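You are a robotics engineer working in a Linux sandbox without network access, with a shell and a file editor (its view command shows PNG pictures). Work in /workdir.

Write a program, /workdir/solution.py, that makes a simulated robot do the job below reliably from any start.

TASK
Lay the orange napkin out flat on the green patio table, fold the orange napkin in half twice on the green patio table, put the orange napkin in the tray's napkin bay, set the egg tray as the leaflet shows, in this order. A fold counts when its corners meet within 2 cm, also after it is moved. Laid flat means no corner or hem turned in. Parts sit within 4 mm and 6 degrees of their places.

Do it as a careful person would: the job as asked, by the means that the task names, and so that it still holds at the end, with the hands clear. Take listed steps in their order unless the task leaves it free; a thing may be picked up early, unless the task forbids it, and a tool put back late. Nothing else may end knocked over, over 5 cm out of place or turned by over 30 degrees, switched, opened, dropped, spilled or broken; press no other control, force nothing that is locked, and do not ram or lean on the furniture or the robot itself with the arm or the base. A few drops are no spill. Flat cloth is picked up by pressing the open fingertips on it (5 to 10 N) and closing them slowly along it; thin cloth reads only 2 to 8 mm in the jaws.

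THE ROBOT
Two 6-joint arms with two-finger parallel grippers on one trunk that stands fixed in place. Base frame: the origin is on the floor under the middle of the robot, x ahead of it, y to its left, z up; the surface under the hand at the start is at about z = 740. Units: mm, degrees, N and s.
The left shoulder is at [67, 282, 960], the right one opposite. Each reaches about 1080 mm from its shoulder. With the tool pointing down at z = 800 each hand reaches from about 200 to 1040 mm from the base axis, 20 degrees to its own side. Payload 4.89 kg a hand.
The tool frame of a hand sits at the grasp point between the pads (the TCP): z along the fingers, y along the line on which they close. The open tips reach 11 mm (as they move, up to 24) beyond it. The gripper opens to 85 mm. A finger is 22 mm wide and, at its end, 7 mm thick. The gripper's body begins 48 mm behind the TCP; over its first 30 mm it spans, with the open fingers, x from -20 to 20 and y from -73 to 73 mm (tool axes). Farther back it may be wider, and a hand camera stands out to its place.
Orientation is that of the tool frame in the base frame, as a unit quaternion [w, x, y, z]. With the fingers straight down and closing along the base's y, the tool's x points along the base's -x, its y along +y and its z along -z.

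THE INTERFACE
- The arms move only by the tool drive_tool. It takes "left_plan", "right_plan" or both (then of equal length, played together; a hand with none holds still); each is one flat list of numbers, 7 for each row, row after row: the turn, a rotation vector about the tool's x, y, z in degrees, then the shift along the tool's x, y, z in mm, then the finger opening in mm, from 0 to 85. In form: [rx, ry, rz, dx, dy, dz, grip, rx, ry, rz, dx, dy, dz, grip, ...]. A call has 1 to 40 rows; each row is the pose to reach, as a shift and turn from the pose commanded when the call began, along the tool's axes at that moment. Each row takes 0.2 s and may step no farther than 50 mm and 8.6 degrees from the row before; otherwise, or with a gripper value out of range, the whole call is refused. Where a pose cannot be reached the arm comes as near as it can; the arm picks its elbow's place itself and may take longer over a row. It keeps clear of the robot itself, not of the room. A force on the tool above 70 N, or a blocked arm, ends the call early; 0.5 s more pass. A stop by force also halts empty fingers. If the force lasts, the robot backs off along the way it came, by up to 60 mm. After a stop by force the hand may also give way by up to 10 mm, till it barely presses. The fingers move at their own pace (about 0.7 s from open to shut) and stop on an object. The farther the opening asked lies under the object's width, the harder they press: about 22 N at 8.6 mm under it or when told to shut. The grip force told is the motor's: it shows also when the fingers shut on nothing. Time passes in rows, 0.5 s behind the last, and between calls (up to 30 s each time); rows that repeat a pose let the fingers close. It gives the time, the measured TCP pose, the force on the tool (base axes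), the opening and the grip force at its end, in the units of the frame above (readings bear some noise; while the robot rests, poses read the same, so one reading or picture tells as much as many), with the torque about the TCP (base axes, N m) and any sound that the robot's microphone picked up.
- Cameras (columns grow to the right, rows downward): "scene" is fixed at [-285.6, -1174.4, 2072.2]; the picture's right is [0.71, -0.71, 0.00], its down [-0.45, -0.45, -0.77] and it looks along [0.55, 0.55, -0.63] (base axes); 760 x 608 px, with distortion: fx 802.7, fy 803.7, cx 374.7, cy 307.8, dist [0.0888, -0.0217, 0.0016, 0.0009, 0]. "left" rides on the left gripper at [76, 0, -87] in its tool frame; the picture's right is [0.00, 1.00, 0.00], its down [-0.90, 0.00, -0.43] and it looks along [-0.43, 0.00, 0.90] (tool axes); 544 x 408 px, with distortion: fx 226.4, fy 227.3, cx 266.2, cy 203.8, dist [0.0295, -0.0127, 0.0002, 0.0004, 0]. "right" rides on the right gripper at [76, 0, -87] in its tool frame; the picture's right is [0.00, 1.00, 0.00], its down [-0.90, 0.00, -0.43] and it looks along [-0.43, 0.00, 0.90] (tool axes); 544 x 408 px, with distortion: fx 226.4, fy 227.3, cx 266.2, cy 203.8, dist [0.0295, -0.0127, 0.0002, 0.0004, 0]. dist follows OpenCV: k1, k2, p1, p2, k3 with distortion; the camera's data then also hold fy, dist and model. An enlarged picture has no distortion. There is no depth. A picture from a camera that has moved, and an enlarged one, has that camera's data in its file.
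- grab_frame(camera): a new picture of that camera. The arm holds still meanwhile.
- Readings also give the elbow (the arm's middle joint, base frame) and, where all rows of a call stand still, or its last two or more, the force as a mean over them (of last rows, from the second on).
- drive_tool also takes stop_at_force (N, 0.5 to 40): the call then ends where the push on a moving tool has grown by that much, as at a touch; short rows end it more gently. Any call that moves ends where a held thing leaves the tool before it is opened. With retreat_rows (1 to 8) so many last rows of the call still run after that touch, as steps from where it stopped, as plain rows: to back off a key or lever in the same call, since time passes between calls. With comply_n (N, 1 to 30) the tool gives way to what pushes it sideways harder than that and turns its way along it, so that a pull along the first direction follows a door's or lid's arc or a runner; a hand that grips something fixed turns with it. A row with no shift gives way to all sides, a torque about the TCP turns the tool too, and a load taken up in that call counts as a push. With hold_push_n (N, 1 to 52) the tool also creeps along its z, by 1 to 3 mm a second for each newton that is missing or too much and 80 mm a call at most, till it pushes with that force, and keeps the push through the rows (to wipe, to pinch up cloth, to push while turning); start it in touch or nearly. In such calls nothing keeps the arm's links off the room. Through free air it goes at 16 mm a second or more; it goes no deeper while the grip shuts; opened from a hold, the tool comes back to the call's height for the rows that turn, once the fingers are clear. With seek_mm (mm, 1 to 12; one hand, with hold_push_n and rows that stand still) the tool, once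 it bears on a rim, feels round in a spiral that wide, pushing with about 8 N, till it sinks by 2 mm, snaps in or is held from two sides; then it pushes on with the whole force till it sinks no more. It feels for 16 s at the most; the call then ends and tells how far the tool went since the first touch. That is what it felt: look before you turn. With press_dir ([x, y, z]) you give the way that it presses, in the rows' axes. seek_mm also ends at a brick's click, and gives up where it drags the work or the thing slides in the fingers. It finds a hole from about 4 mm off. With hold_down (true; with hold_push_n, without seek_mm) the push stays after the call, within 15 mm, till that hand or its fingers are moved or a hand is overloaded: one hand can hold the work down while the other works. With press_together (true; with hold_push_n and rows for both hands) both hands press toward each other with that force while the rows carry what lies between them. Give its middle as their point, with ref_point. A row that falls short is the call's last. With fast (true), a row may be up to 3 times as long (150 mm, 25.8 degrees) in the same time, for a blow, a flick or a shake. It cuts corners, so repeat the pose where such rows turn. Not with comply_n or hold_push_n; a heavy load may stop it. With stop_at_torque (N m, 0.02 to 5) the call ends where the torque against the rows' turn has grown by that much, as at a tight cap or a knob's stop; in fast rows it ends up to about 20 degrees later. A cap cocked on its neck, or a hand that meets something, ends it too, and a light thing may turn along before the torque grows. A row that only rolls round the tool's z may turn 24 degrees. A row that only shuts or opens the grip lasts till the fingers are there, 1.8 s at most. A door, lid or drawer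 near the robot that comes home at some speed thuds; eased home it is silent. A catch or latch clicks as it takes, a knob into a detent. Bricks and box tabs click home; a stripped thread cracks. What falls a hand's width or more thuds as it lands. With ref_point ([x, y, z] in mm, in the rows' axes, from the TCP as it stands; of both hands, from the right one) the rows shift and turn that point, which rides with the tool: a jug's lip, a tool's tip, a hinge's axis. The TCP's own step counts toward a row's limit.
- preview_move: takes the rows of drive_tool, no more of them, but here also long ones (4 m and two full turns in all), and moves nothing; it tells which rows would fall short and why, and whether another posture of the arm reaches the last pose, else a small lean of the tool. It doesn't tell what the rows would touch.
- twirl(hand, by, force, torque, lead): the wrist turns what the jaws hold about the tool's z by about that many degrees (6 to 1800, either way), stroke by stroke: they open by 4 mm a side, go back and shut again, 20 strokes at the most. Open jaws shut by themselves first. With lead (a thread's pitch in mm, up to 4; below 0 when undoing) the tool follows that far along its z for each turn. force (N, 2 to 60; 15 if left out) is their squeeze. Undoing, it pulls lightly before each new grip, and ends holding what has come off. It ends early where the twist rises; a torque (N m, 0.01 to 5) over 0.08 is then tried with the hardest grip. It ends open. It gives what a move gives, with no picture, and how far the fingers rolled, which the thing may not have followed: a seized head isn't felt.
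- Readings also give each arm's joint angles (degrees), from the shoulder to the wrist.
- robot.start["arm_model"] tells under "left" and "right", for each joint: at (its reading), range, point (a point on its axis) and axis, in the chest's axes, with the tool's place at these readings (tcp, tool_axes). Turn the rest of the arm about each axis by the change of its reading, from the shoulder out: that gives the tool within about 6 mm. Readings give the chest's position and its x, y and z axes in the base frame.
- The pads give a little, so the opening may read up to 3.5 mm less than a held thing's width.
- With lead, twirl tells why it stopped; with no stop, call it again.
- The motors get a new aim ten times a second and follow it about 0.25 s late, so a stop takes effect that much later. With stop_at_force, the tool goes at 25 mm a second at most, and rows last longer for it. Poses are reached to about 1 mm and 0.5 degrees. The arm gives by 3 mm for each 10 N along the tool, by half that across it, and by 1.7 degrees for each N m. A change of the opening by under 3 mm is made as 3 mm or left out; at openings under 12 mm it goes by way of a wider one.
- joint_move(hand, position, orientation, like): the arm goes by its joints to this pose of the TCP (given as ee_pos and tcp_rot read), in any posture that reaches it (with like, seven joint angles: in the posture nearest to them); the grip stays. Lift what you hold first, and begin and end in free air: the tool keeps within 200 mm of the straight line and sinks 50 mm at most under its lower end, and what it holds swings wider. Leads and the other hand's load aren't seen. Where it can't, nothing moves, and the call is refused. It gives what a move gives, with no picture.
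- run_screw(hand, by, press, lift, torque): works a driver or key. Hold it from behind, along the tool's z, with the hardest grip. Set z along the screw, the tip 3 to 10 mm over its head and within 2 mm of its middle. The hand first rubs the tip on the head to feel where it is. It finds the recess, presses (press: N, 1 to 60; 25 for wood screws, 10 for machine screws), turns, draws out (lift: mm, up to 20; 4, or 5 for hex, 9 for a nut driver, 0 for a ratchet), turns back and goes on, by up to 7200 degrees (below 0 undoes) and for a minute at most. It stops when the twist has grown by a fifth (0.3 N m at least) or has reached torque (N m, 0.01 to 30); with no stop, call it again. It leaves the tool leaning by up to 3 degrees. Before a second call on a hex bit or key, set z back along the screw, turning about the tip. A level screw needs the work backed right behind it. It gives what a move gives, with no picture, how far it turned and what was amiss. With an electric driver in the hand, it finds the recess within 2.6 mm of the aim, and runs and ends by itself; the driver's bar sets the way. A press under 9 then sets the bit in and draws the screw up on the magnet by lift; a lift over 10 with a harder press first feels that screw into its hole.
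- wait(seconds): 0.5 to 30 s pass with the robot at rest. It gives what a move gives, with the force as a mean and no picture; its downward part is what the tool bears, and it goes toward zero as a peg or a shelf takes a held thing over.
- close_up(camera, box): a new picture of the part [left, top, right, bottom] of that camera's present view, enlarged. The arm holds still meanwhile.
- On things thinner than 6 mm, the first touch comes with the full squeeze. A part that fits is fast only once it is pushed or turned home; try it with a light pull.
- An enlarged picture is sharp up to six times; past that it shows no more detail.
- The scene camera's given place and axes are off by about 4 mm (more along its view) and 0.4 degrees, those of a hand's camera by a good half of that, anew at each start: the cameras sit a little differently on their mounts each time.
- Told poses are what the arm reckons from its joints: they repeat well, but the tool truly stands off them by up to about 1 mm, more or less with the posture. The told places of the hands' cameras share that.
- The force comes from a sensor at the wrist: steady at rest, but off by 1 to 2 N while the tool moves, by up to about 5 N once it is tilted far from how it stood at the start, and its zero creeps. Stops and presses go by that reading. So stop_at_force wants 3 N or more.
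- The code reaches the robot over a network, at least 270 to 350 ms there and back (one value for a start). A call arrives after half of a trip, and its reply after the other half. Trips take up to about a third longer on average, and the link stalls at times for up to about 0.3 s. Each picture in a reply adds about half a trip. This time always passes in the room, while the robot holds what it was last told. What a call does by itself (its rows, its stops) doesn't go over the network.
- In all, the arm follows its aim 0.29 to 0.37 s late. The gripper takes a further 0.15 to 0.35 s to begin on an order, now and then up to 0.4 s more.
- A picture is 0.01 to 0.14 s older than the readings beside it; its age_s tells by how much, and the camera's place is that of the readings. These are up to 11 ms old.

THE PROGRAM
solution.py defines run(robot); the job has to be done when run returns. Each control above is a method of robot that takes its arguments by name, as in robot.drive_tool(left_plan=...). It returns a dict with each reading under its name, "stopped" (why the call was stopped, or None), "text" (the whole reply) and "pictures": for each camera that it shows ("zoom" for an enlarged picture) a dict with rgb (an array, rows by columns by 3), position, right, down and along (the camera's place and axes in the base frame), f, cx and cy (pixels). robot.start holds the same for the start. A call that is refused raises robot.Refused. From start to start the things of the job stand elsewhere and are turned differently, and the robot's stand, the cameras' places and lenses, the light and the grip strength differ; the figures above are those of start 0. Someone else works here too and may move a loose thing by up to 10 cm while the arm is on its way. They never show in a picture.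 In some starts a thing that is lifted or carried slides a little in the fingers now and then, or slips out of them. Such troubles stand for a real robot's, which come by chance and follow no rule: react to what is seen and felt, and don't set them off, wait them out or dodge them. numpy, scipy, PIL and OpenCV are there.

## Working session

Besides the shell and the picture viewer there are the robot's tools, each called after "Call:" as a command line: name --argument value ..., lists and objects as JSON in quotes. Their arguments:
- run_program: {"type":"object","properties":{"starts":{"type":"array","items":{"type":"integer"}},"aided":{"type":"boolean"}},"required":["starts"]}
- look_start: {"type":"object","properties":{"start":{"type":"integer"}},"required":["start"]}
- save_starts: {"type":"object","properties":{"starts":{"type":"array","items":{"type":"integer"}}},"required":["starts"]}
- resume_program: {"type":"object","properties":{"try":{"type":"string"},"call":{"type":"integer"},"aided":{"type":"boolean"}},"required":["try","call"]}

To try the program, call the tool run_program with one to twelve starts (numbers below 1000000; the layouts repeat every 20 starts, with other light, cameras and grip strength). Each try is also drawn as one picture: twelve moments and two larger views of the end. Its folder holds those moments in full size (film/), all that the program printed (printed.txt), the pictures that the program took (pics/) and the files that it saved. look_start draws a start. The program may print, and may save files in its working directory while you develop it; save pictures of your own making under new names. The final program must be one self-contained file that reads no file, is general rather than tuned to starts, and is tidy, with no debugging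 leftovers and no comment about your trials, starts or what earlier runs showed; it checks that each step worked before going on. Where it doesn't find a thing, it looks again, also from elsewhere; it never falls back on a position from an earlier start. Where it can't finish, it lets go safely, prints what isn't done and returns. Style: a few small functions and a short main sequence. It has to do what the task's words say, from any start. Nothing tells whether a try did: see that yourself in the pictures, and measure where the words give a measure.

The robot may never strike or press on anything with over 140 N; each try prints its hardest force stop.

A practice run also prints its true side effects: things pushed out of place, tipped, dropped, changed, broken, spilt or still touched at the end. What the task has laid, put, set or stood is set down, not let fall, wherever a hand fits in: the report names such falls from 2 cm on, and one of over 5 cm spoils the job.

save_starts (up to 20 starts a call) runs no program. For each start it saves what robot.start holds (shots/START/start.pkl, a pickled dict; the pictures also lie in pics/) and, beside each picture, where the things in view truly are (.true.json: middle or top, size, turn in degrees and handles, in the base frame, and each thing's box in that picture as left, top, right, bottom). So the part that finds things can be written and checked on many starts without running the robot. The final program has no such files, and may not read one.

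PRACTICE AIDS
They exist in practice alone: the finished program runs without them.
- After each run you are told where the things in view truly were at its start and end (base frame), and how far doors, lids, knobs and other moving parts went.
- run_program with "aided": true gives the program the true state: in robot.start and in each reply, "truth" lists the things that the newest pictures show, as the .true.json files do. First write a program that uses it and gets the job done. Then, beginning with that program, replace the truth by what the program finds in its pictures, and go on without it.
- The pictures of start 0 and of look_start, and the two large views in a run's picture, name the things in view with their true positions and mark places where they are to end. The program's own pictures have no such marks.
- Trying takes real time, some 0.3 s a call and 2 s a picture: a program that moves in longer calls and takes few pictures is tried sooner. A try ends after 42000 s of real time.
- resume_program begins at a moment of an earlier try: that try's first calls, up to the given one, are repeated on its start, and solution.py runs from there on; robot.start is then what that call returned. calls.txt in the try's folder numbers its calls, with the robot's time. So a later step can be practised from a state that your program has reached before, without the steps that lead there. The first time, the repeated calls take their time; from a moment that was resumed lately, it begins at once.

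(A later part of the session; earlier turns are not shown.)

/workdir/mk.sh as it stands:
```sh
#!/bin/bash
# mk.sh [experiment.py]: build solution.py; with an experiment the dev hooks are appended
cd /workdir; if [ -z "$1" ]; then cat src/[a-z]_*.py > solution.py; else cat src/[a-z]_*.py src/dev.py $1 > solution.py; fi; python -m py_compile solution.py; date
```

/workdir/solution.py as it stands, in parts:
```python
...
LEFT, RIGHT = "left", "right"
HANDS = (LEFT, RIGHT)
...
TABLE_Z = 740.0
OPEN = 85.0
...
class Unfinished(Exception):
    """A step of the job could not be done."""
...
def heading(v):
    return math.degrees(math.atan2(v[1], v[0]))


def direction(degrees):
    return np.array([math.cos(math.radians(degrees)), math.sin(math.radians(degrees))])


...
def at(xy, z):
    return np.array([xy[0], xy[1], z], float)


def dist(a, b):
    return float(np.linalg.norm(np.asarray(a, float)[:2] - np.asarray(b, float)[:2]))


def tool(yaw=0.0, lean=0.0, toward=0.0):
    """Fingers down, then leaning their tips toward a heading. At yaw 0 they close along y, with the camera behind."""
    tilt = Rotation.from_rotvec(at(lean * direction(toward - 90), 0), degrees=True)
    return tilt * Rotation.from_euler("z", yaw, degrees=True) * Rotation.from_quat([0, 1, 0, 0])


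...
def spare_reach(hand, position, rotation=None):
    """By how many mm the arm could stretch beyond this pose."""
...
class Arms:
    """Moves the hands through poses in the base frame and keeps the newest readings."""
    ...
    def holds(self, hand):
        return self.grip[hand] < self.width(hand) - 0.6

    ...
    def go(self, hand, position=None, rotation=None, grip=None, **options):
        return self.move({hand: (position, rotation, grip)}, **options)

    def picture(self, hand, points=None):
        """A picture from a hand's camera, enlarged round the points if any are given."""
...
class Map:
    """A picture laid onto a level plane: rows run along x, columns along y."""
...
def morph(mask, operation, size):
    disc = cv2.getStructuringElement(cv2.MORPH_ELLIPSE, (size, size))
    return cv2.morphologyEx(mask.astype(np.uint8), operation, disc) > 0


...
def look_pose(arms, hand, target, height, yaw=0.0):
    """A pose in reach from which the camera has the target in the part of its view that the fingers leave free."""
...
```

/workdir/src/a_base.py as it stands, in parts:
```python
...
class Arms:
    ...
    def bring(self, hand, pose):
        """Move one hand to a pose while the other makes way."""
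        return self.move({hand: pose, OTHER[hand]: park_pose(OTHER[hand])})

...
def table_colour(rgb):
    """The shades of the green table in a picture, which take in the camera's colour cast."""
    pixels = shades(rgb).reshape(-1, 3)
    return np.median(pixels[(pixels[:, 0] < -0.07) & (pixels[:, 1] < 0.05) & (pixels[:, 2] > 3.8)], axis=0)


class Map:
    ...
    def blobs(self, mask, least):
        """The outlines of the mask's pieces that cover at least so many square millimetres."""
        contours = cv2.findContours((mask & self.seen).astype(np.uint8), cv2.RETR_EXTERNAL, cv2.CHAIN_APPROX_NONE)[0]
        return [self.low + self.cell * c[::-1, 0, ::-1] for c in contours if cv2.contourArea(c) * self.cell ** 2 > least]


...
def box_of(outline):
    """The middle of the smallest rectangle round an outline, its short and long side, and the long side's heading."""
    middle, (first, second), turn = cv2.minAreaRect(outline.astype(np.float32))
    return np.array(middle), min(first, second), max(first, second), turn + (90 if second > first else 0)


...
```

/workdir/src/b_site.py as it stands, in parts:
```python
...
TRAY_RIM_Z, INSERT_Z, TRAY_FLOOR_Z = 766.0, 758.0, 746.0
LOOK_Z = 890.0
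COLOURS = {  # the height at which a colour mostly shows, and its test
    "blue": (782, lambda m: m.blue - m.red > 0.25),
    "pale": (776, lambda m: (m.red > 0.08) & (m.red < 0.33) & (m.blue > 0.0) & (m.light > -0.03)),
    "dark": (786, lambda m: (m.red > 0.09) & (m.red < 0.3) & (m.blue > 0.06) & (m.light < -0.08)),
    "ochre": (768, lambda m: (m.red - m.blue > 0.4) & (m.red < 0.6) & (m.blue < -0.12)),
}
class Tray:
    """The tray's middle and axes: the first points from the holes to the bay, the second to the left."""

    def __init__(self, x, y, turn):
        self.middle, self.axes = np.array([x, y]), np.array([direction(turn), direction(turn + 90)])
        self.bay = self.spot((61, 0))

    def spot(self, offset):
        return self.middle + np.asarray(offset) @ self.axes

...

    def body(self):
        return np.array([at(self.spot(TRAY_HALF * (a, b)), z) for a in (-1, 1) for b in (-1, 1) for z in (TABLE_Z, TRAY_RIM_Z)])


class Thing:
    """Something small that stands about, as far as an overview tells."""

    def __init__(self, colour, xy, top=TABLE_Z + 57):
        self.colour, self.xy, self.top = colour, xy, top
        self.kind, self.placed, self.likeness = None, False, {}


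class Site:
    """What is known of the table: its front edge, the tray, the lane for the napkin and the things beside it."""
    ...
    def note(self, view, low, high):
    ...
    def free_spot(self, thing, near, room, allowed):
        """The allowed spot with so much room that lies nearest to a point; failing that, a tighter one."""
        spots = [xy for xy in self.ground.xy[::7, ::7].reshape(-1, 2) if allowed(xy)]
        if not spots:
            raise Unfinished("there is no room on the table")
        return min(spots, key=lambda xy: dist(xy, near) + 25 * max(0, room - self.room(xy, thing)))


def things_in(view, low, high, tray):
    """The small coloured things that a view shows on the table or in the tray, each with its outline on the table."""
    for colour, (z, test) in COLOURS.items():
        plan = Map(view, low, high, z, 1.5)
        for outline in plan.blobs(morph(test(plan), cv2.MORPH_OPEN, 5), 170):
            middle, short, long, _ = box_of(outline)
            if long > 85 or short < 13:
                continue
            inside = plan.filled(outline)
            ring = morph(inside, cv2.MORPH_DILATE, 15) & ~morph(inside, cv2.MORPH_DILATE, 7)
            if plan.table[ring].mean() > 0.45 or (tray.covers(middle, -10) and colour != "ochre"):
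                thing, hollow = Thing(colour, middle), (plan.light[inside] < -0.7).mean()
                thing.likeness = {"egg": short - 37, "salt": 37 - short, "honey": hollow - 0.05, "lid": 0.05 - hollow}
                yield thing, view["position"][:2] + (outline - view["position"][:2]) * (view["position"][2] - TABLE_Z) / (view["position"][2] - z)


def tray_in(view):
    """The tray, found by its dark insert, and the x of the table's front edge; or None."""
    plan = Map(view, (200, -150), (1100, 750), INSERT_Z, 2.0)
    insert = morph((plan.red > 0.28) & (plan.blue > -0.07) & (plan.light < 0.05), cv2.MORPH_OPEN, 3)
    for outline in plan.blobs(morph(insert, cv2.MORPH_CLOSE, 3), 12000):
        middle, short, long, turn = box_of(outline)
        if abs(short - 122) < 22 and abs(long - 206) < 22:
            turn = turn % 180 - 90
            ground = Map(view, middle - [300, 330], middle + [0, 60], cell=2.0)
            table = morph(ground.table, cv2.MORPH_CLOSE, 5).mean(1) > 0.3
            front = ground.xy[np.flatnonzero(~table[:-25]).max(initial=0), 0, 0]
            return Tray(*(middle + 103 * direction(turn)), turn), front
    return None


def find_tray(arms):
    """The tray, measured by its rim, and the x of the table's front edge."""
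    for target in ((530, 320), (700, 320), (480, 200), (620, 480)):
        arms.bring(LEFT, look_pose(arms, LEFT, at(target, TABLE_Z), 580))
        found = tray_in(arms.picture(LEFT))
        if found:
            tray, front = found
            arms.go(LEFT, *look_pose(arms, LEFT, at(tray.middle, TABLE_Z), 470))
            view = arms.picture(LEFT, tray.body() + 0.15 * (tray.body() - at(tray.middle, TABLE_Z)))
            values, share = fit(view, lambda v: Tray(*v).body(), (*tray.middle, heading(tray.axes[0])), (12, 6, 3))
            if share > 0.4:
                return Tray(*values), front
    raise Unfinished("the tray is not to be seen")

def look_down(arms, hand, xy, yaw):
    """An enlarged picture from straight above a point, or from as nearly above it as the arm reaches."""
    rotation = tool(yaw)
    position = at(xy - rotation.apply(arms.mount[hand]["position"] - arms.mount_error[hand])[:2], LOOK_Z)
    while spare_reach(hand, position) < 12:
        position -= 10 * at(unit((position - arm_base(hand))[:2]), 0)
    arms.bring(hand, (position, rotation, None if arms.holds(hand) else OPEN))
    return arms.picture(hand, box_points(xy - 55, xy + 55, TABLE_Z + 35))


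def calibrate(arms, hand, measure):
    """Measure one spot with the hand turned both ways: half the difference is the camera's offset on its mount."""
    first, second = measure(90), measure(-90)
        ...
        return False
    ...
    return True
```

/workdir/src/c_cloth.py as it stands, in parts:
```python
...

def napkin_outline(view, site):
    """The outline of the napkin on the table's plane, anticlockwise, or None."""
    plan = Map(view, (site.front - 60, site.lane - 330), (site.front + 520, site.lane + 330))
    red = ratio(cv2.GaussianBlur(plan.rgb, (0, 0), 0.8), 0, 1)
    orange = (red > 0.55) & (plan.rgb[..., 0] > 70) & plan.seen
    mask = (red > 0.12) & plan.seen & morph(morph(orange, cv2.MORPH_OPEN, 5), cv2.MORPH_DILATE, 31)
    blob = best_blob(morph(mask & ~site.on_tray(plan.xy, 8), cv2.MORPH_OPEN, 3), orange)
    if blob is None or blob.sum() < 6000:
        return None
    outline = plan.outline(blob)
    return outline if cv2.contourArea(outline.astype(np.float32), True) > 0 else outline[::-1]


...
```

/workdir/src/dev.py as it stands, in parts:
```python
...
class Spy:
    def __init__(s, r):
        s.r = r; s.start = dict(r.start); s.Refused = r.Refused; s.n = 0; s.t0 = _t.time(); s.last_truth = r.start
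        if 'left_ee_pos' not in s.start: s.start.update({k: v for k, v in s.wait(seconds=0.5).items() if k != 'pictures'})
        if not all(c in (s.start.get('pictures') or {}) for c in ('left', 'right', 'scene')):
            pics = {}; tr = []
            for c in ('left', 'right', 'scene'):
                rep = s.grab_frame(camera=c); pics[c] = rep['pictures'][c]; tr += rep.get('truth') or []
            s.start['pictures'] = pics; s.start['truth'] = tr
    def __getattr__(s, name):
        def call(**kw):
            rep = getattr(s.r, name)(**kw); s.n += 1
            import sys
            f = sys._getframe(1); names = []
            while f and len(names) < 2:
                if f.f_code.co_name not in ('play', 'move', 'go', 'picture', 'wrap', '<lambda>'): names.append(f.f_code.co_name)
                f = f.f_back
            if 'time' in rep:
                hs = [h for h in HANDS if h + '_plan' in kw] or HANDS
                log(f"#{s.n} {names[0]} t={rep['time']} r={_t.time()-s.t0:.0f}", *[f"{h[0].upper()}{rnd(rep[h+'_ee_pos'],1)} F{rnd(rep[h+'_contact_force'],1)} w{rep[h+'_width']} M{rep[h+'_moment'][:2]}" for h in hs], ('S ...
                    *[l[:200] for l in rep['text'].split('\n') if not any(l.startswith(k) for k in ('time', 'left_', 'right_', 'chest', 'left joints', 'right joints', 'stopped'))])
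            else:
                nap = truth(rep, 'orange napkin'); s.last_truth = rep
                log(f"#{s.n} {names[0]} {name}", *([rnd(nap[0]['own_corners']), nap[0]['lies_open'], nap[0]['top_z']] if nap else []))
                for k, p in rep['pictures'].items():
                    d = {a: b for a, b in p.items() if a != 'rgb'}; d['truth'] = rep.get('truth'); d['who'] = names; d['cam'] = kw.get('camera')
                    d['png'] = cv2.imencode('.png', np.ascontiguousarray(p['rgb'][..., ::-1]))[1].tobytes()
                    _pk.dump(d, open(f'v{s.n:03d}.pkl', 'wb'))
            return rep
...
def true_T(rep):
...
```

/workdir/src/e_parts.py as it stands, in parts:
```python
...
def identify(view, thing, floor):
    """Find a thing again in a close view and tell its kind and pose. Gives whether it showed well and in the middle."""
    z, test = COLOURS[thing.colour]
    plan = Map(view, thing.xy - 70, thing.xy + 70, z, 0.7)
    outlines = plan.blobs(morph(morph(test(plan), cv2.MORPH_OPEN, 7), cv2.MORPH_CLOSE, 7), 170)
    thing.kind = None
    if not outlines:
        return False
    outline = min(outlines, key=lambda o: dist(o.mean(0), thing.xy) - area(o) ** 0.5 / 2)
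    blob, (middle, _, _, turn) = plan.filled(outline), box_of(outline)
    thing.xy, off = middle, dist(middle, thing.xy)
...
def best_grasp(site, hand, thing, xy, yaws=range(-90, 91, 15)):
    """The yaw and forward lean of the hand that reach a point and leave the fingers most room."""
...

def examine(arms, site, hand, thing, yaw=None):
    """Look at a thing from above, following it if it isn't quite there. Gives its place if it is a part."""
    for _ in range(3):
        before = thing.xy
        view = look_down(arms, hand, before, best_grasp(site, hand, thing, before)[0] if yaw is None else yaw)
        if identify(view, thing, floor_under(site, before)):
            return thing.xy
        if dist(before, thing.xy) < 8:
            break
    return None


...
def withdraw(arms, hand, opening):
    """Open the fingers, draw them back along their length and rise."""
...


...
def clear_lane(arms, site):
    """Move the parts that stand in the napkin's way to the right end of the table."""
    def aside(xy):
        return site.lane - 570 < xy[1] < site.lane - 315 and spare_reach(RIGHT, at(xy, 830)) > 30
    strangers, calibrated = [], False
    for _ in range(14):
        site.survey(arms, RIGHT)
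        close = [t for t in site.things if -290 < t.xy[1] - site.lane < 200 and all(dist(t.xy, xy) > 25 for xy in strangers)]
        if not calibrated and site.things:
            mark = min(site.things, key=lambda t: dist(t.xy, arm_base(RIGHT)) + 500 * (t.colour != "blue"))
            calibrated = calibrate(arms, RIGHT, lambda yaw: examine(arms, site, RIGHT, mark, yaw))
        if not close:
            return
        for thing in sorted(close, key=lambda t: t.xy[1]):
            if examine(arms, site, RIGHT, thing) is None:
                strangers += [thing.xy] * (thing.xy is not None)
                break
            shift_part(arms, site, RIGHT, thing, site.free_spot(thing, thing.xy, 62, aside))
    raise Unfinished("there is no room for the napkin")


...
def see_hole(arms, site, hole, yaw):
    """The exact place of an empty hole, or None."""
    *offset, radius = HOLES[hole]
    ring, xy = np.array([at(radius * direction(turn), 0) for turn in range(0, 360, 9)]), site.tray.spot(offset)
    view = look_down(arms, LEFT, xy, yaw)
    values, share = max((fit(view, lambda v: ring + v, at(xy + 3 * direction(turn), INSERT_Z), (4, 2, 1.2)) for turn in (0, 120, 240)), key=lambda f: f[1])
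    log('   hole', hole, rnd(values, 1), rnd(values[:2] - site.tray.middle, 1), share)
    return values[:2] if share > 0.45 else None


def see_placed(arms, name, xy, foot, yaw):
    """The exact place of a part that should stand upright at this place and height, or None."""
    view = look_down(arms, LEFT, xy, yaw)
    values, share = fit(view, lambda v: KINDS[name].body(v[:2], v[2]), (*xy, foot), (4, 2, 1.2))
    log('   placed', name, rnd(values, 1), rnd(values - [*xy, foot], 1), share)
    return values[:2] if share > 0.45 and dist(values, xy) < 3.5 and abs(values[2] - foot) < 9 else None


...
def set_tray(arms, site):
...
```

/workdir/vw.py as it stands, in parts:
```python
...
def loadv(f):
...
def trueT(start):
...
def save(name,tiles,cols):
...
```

```bash
cd /workdir; python - <<'E'
p='/workdir/src/b_site.py'; s=open(p).read()
a=s.index('    def body(self):'); b=s.index('class Thing')
s=s[:a].rstrip()+'\n\n\n'+s[b:]
a=s.index('def tray_in(view)'); b=s.index('def look_down(')
s=s[:a]+'''def tray_in(view):
    """The tray, found by its dark insert, or None."""
    plan = Map(view, (200, -150), (1100, 750), INSERT_Z, 1.5)
    insert = morph((plan.red > 0.28) & (plan.blue > -0.07) & (plan.light < 0.05), cv2.MORPH_OPEN, 3)
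    for outline in plan.blobs(morph(insert, cv2.MORPH_CLOSE, 3), 11000):
        middle, short, long, turn = box_of(outline)
        if abs(short - 122) < 22 and abs(long - 206) < 22:
            return Tray(middle, turn % 180 - 90, (-103, 0))
    return None


def find_tray(arms):
    """The tray, from afar and then from near by, and the x of the table's front edge."""
    for target in ((530, 320), (700, 320), (480, 200), (620, 480)):
        arms.bring(LEFT, look_pose(arms, LEFT, at(target, TABLE_Z), 580))
        tray = tray_in(arms.picture(LEFT))
        if tray:
            arms.go(LEFT, *look_pose(arms, LEFT, at(tray.spot((-130, 0)), TABLE_Z), 360))
            view = arms.picture(LEFT)
            tray = tray_in(view) or tray
            ground = Map(view, tray.middle - [400, 330], tray.middle - [150, 120])
            rows = morph(ground.table, cv2.MORPH_CLOSE, 9).mean(1) > 0.3
            return tray, ground.xy[np.flatnonzero(~rows).max(initial=0), 0, 0] + 4
    raise Unfinished("the tray is not to be seen")


'''+s[b:]
s=s.replace('''    def __init__(self, x, y, turn):
        self.middle, self.axes = np.array([x, y]), np.array([direction(turn), direction(turn + 90)])
''','''    def __init__(self, point, turn, offset):
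        self.axes = np.array([direction(turn), direction(turn + 90)])
        self.middle = point - np.asarray(offset) @ self.axes
''')
s=s.replace('''COLOURS = {  # the height at which a colour mostly shows, and its test
    "blue": (782, lambda''','''COLOURS = {  # the height at which a colour mostly shows, the least width of a part of it, and its test
    "blue": (782, 26, lambda''').replace('(776, lambda','(776, 24, lambda').replace('(786, lambda','(786, 14, lambda').replace('(768, lambda','(768, 26, lambda')
s=s.replace('for colour, (z, test) in','for colour, (z, least, test) in').replace('short < 13','short < least')
open(p,'w').write(s)
p='/workdir/src/e_parts.py'; s=open(p).read()
s=s.replace('z, test = COLOURS','z, _, test = COLOURS')
s=s.replace('''def examine(''','''def look_yaw(site, hand, xy, wanted):
    """A yaw near the wanted one at which a hand that looks down at a point is in reach and short of the leaflet."""
    def cost(yaw):
        tcp = at(xy + 76 * direction(yaw), LOOK_Z)
        return abs(yaw - wanted) / 15 + max(0, tcp[0] - site.front - 435) + max(0, 15 - spare_reach(hand, tcp))
    return min(range(-135, 136, 15), key=cost)


def examine(''')
s=s.replace('best_grasp(site, hand, thing, before)[0] if yaw is None else yaw)','look_yaw(site, hand, before, best_grasp(site, hand, thing, before)[0]) if yaw is None else yaw)')
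s=s.replace('''def see_placed(''','''def calibrate_left(arms, site):
    calibrate(arms, LEFT, lambda yaw: see_hole(arms, site, "middle", yaw))


def see_placed(''')
s=s.replace('''    return values[:2] if share > 0.45 else None


def calibrate_left''','''    if share < 0.45:
        return None
    site.tray = Tray(values[:2], heading(site.tray.axes[0]), offset)
    return values[:2]


def calibrate_left''')
s=s.replace("strangers += [thing.xy] * (thing.xy is not None)","strangers.append(thing.xy)")
open(p,'w').write(s)
p='/workdir/src/dev.py'; s=open(p).read()
s=s.replace('''                for k, p in rep['pictures'].items():
''','''                for k, p in rep['pictures'].items():
                    near = [(t['name'], rnd(t['centre']), t.get('tilt'), t.get('yaw')) for t in rep.get('truth') or [] if 'tilt' in t and dist(t['centre'], p['position']) < 60]
                    if near and p['position'][2] < 1050: log('   TRUE', *near)
''').replace("d['cam'] = kw.get('camera')","d['cam'] = kw.get('camera'); d['tcp'] = {h: (s.now[h + '_ee_pos'], s.now[h + '_tcp_rot']) for h in HANDS}")
s=s.replace("s.last_truth = r.start\n","s.last_truth = r.start; s.now = r.start\n").replace("            if 'time' in rep:\n","            if 'time' in rep:\n                s.now = rep\n")
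s=s.replace("w{rep[h+'_width']} M{rep[h+'_moment'][:2]}","w{rep[h+'_width']} g{rep[h+'_grasp_force']}")
open(p,'w').write(s)
E
cat > e11.py <<'E'
TRAY_RIM_Z=790.
def run(robot):
    robot=Spy(robot); arms=Arms(robot); T=true_T(robot.start)
    try:
        site=Site(arms); log('site',T,rnd(site.tray.middle-T[:2],1),heading(site.tray.axes[0]),site.front-T[0])
        calibrate_left(arms,site); log('cal',arms.mount_error)
        arms.bring(RIGHT,(np.array([site.front+60,site.lane-280,1000.]),tool(0,25,0),OPEN))
        arms.picture(RIGHT,np.array([[site.front+x,site.lane+y,z] for x,z in ((450,740),(600,1005)) for y in (-560,20)]))
        clear_lane(arms,site); log('cal',arms.mount_error)
        set_tray(arms,site)
        print('done')
    except Unfinished as e: print('unfinished',e)
    except Exception:
        import traceback; log(traceback.format_exc()); print('crash')
    for h in HANDS:
        if arms.holds(h): withdraw(arms,h,OPEN)
    c=site.tray.spot((-90,0))
    arms.bring(LEFT,(at(c+[-150,0],900),tool(0,30,0),OPEN)); arms.picture(LEFT,np.array([at(c+[0,y],z) for y in (-120,120) for z in (720,850)]))
    log('END',[(t['name'],rnd(np.array(t['centre'])-at(T[:2]+[-142,338],0)),t['tilt']) for t in robot.last_truth.get('truth') or [] if 'tilt' in t])
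E
cat > fake.py <<'E'
"""offline smoke test: fake robot which replays stored pictures, only to catch exceptions"""
E
sed -i 's/^def napkin_outline(view, site):/def napkin_outline(view, site):/' src/c_cloth.py; ./mk.sh e11.py; python -m pyflakes solution.py 2>/dev/null | head; cat > t5.py <<'E'
exec(open('vw.py').read()); 
def log(*a): print(*a)
def rnd(v, n=0): return np.round(np.array(v, float), n).tolist()
exec(open('src/b_site.py').read()); exec(open('src/e_parts.py').read())
import time
names=['egg cup','boiled egg','salt pot','pepper pot','honey pot','honey pot lid']
for s in (0,13):
    st=pickle.load(open(f'shots/{s}/start.pkl','rb')); T=trueT(s)
    d=loadv(f'runs/006_start{s}/v002.pkl'); d['green']=table_colour(st['pictures']['left']['rgb'])
    site=Site.__new__(Site); site.things=[]; site.tray=tray_in(d); site.front=T[0]-355; site.lane=T[1]+10
    d=loadv(f'runs/006_start{s}/v004.pkl'); d['green']=table_colour(st['pictures']['right']['rgb'])
    th=[t for t in d['truth'] if t['name'] in names]
    t0=time.time(); site.note(d,T[:2]+[-375,-630],T[:2]+[165,240]); print(time.time()-t0)
    for t in site.things:
        t0=time.time(); ok=identify(d,t,740); n=min(th,key=lambda x:dist(x['centre'],t.xy)); print(n['name'],ok,t.kind,np.round(t.xy-n['centre'][:2],1),best_grasp(site,RIGHT,t,t.xy),look_yaw(site,RIGHT,t.xy,0),round(time.time()-t0,2))
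    t0=time.time(); print(site.free_spot(t,t.xy,62,lambda xy: site.lane - 570 < xy[1] < site.lane - 315 and spare_reach(RIGHT, at(xy, 830)) > 30),t.xy,time.time()-t0)
    save(f'v/a.png',[site.distance*2],1)
E
python t5.py | grep -v guess
```

```text
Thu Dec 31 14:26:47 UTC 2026
0.0957791805267334
egg cup True cup [9.6 4.8] (0, 0) -90 0.1
egg cup True cup [1.3 3.6] (0, 0) 0 0.09
boiled egg True egg [0.9 2.5] (60, 0) 0 0.09
boiled egg True egg [1.4 3.2] (-30, 0) 0 0.09
salt pot True salt [-0.8  4.2] (0, 0) 0 0.08
pepper pot False None [0.4 3. ] (-30, 0) 0 0.08
honey pot lid True lid [1.  2.4] (0, 0) 0 0.08
[ 707. -456.] [ 704.01577152 -455.55994132] 0.04135632514953613
0.08974409103393555
egg cup True cup [-5.4 -7.1] (0, 0) -75 0.09
egg cup True cup [ 4.3 -8.5] (0, 0) 0 0.09
boiled egg True egg [ 0.8 -1.4] (0, 0) -90 0.09
salt pot True salt [4.3 3.8] (-30, 0) 0 0.08
boiled egg True egg [ 0.6 -1.2] (-15, 0) 0 0.09
pepper pot False None [0.  1.5] (0, 0) 0 0.08
honey pot lid True lid [ 0.4 -1.5] (45, 0) 0 0.08
[ 621. -500.] [ 643.435152   -484.53963964] 0.04281878471374512
```

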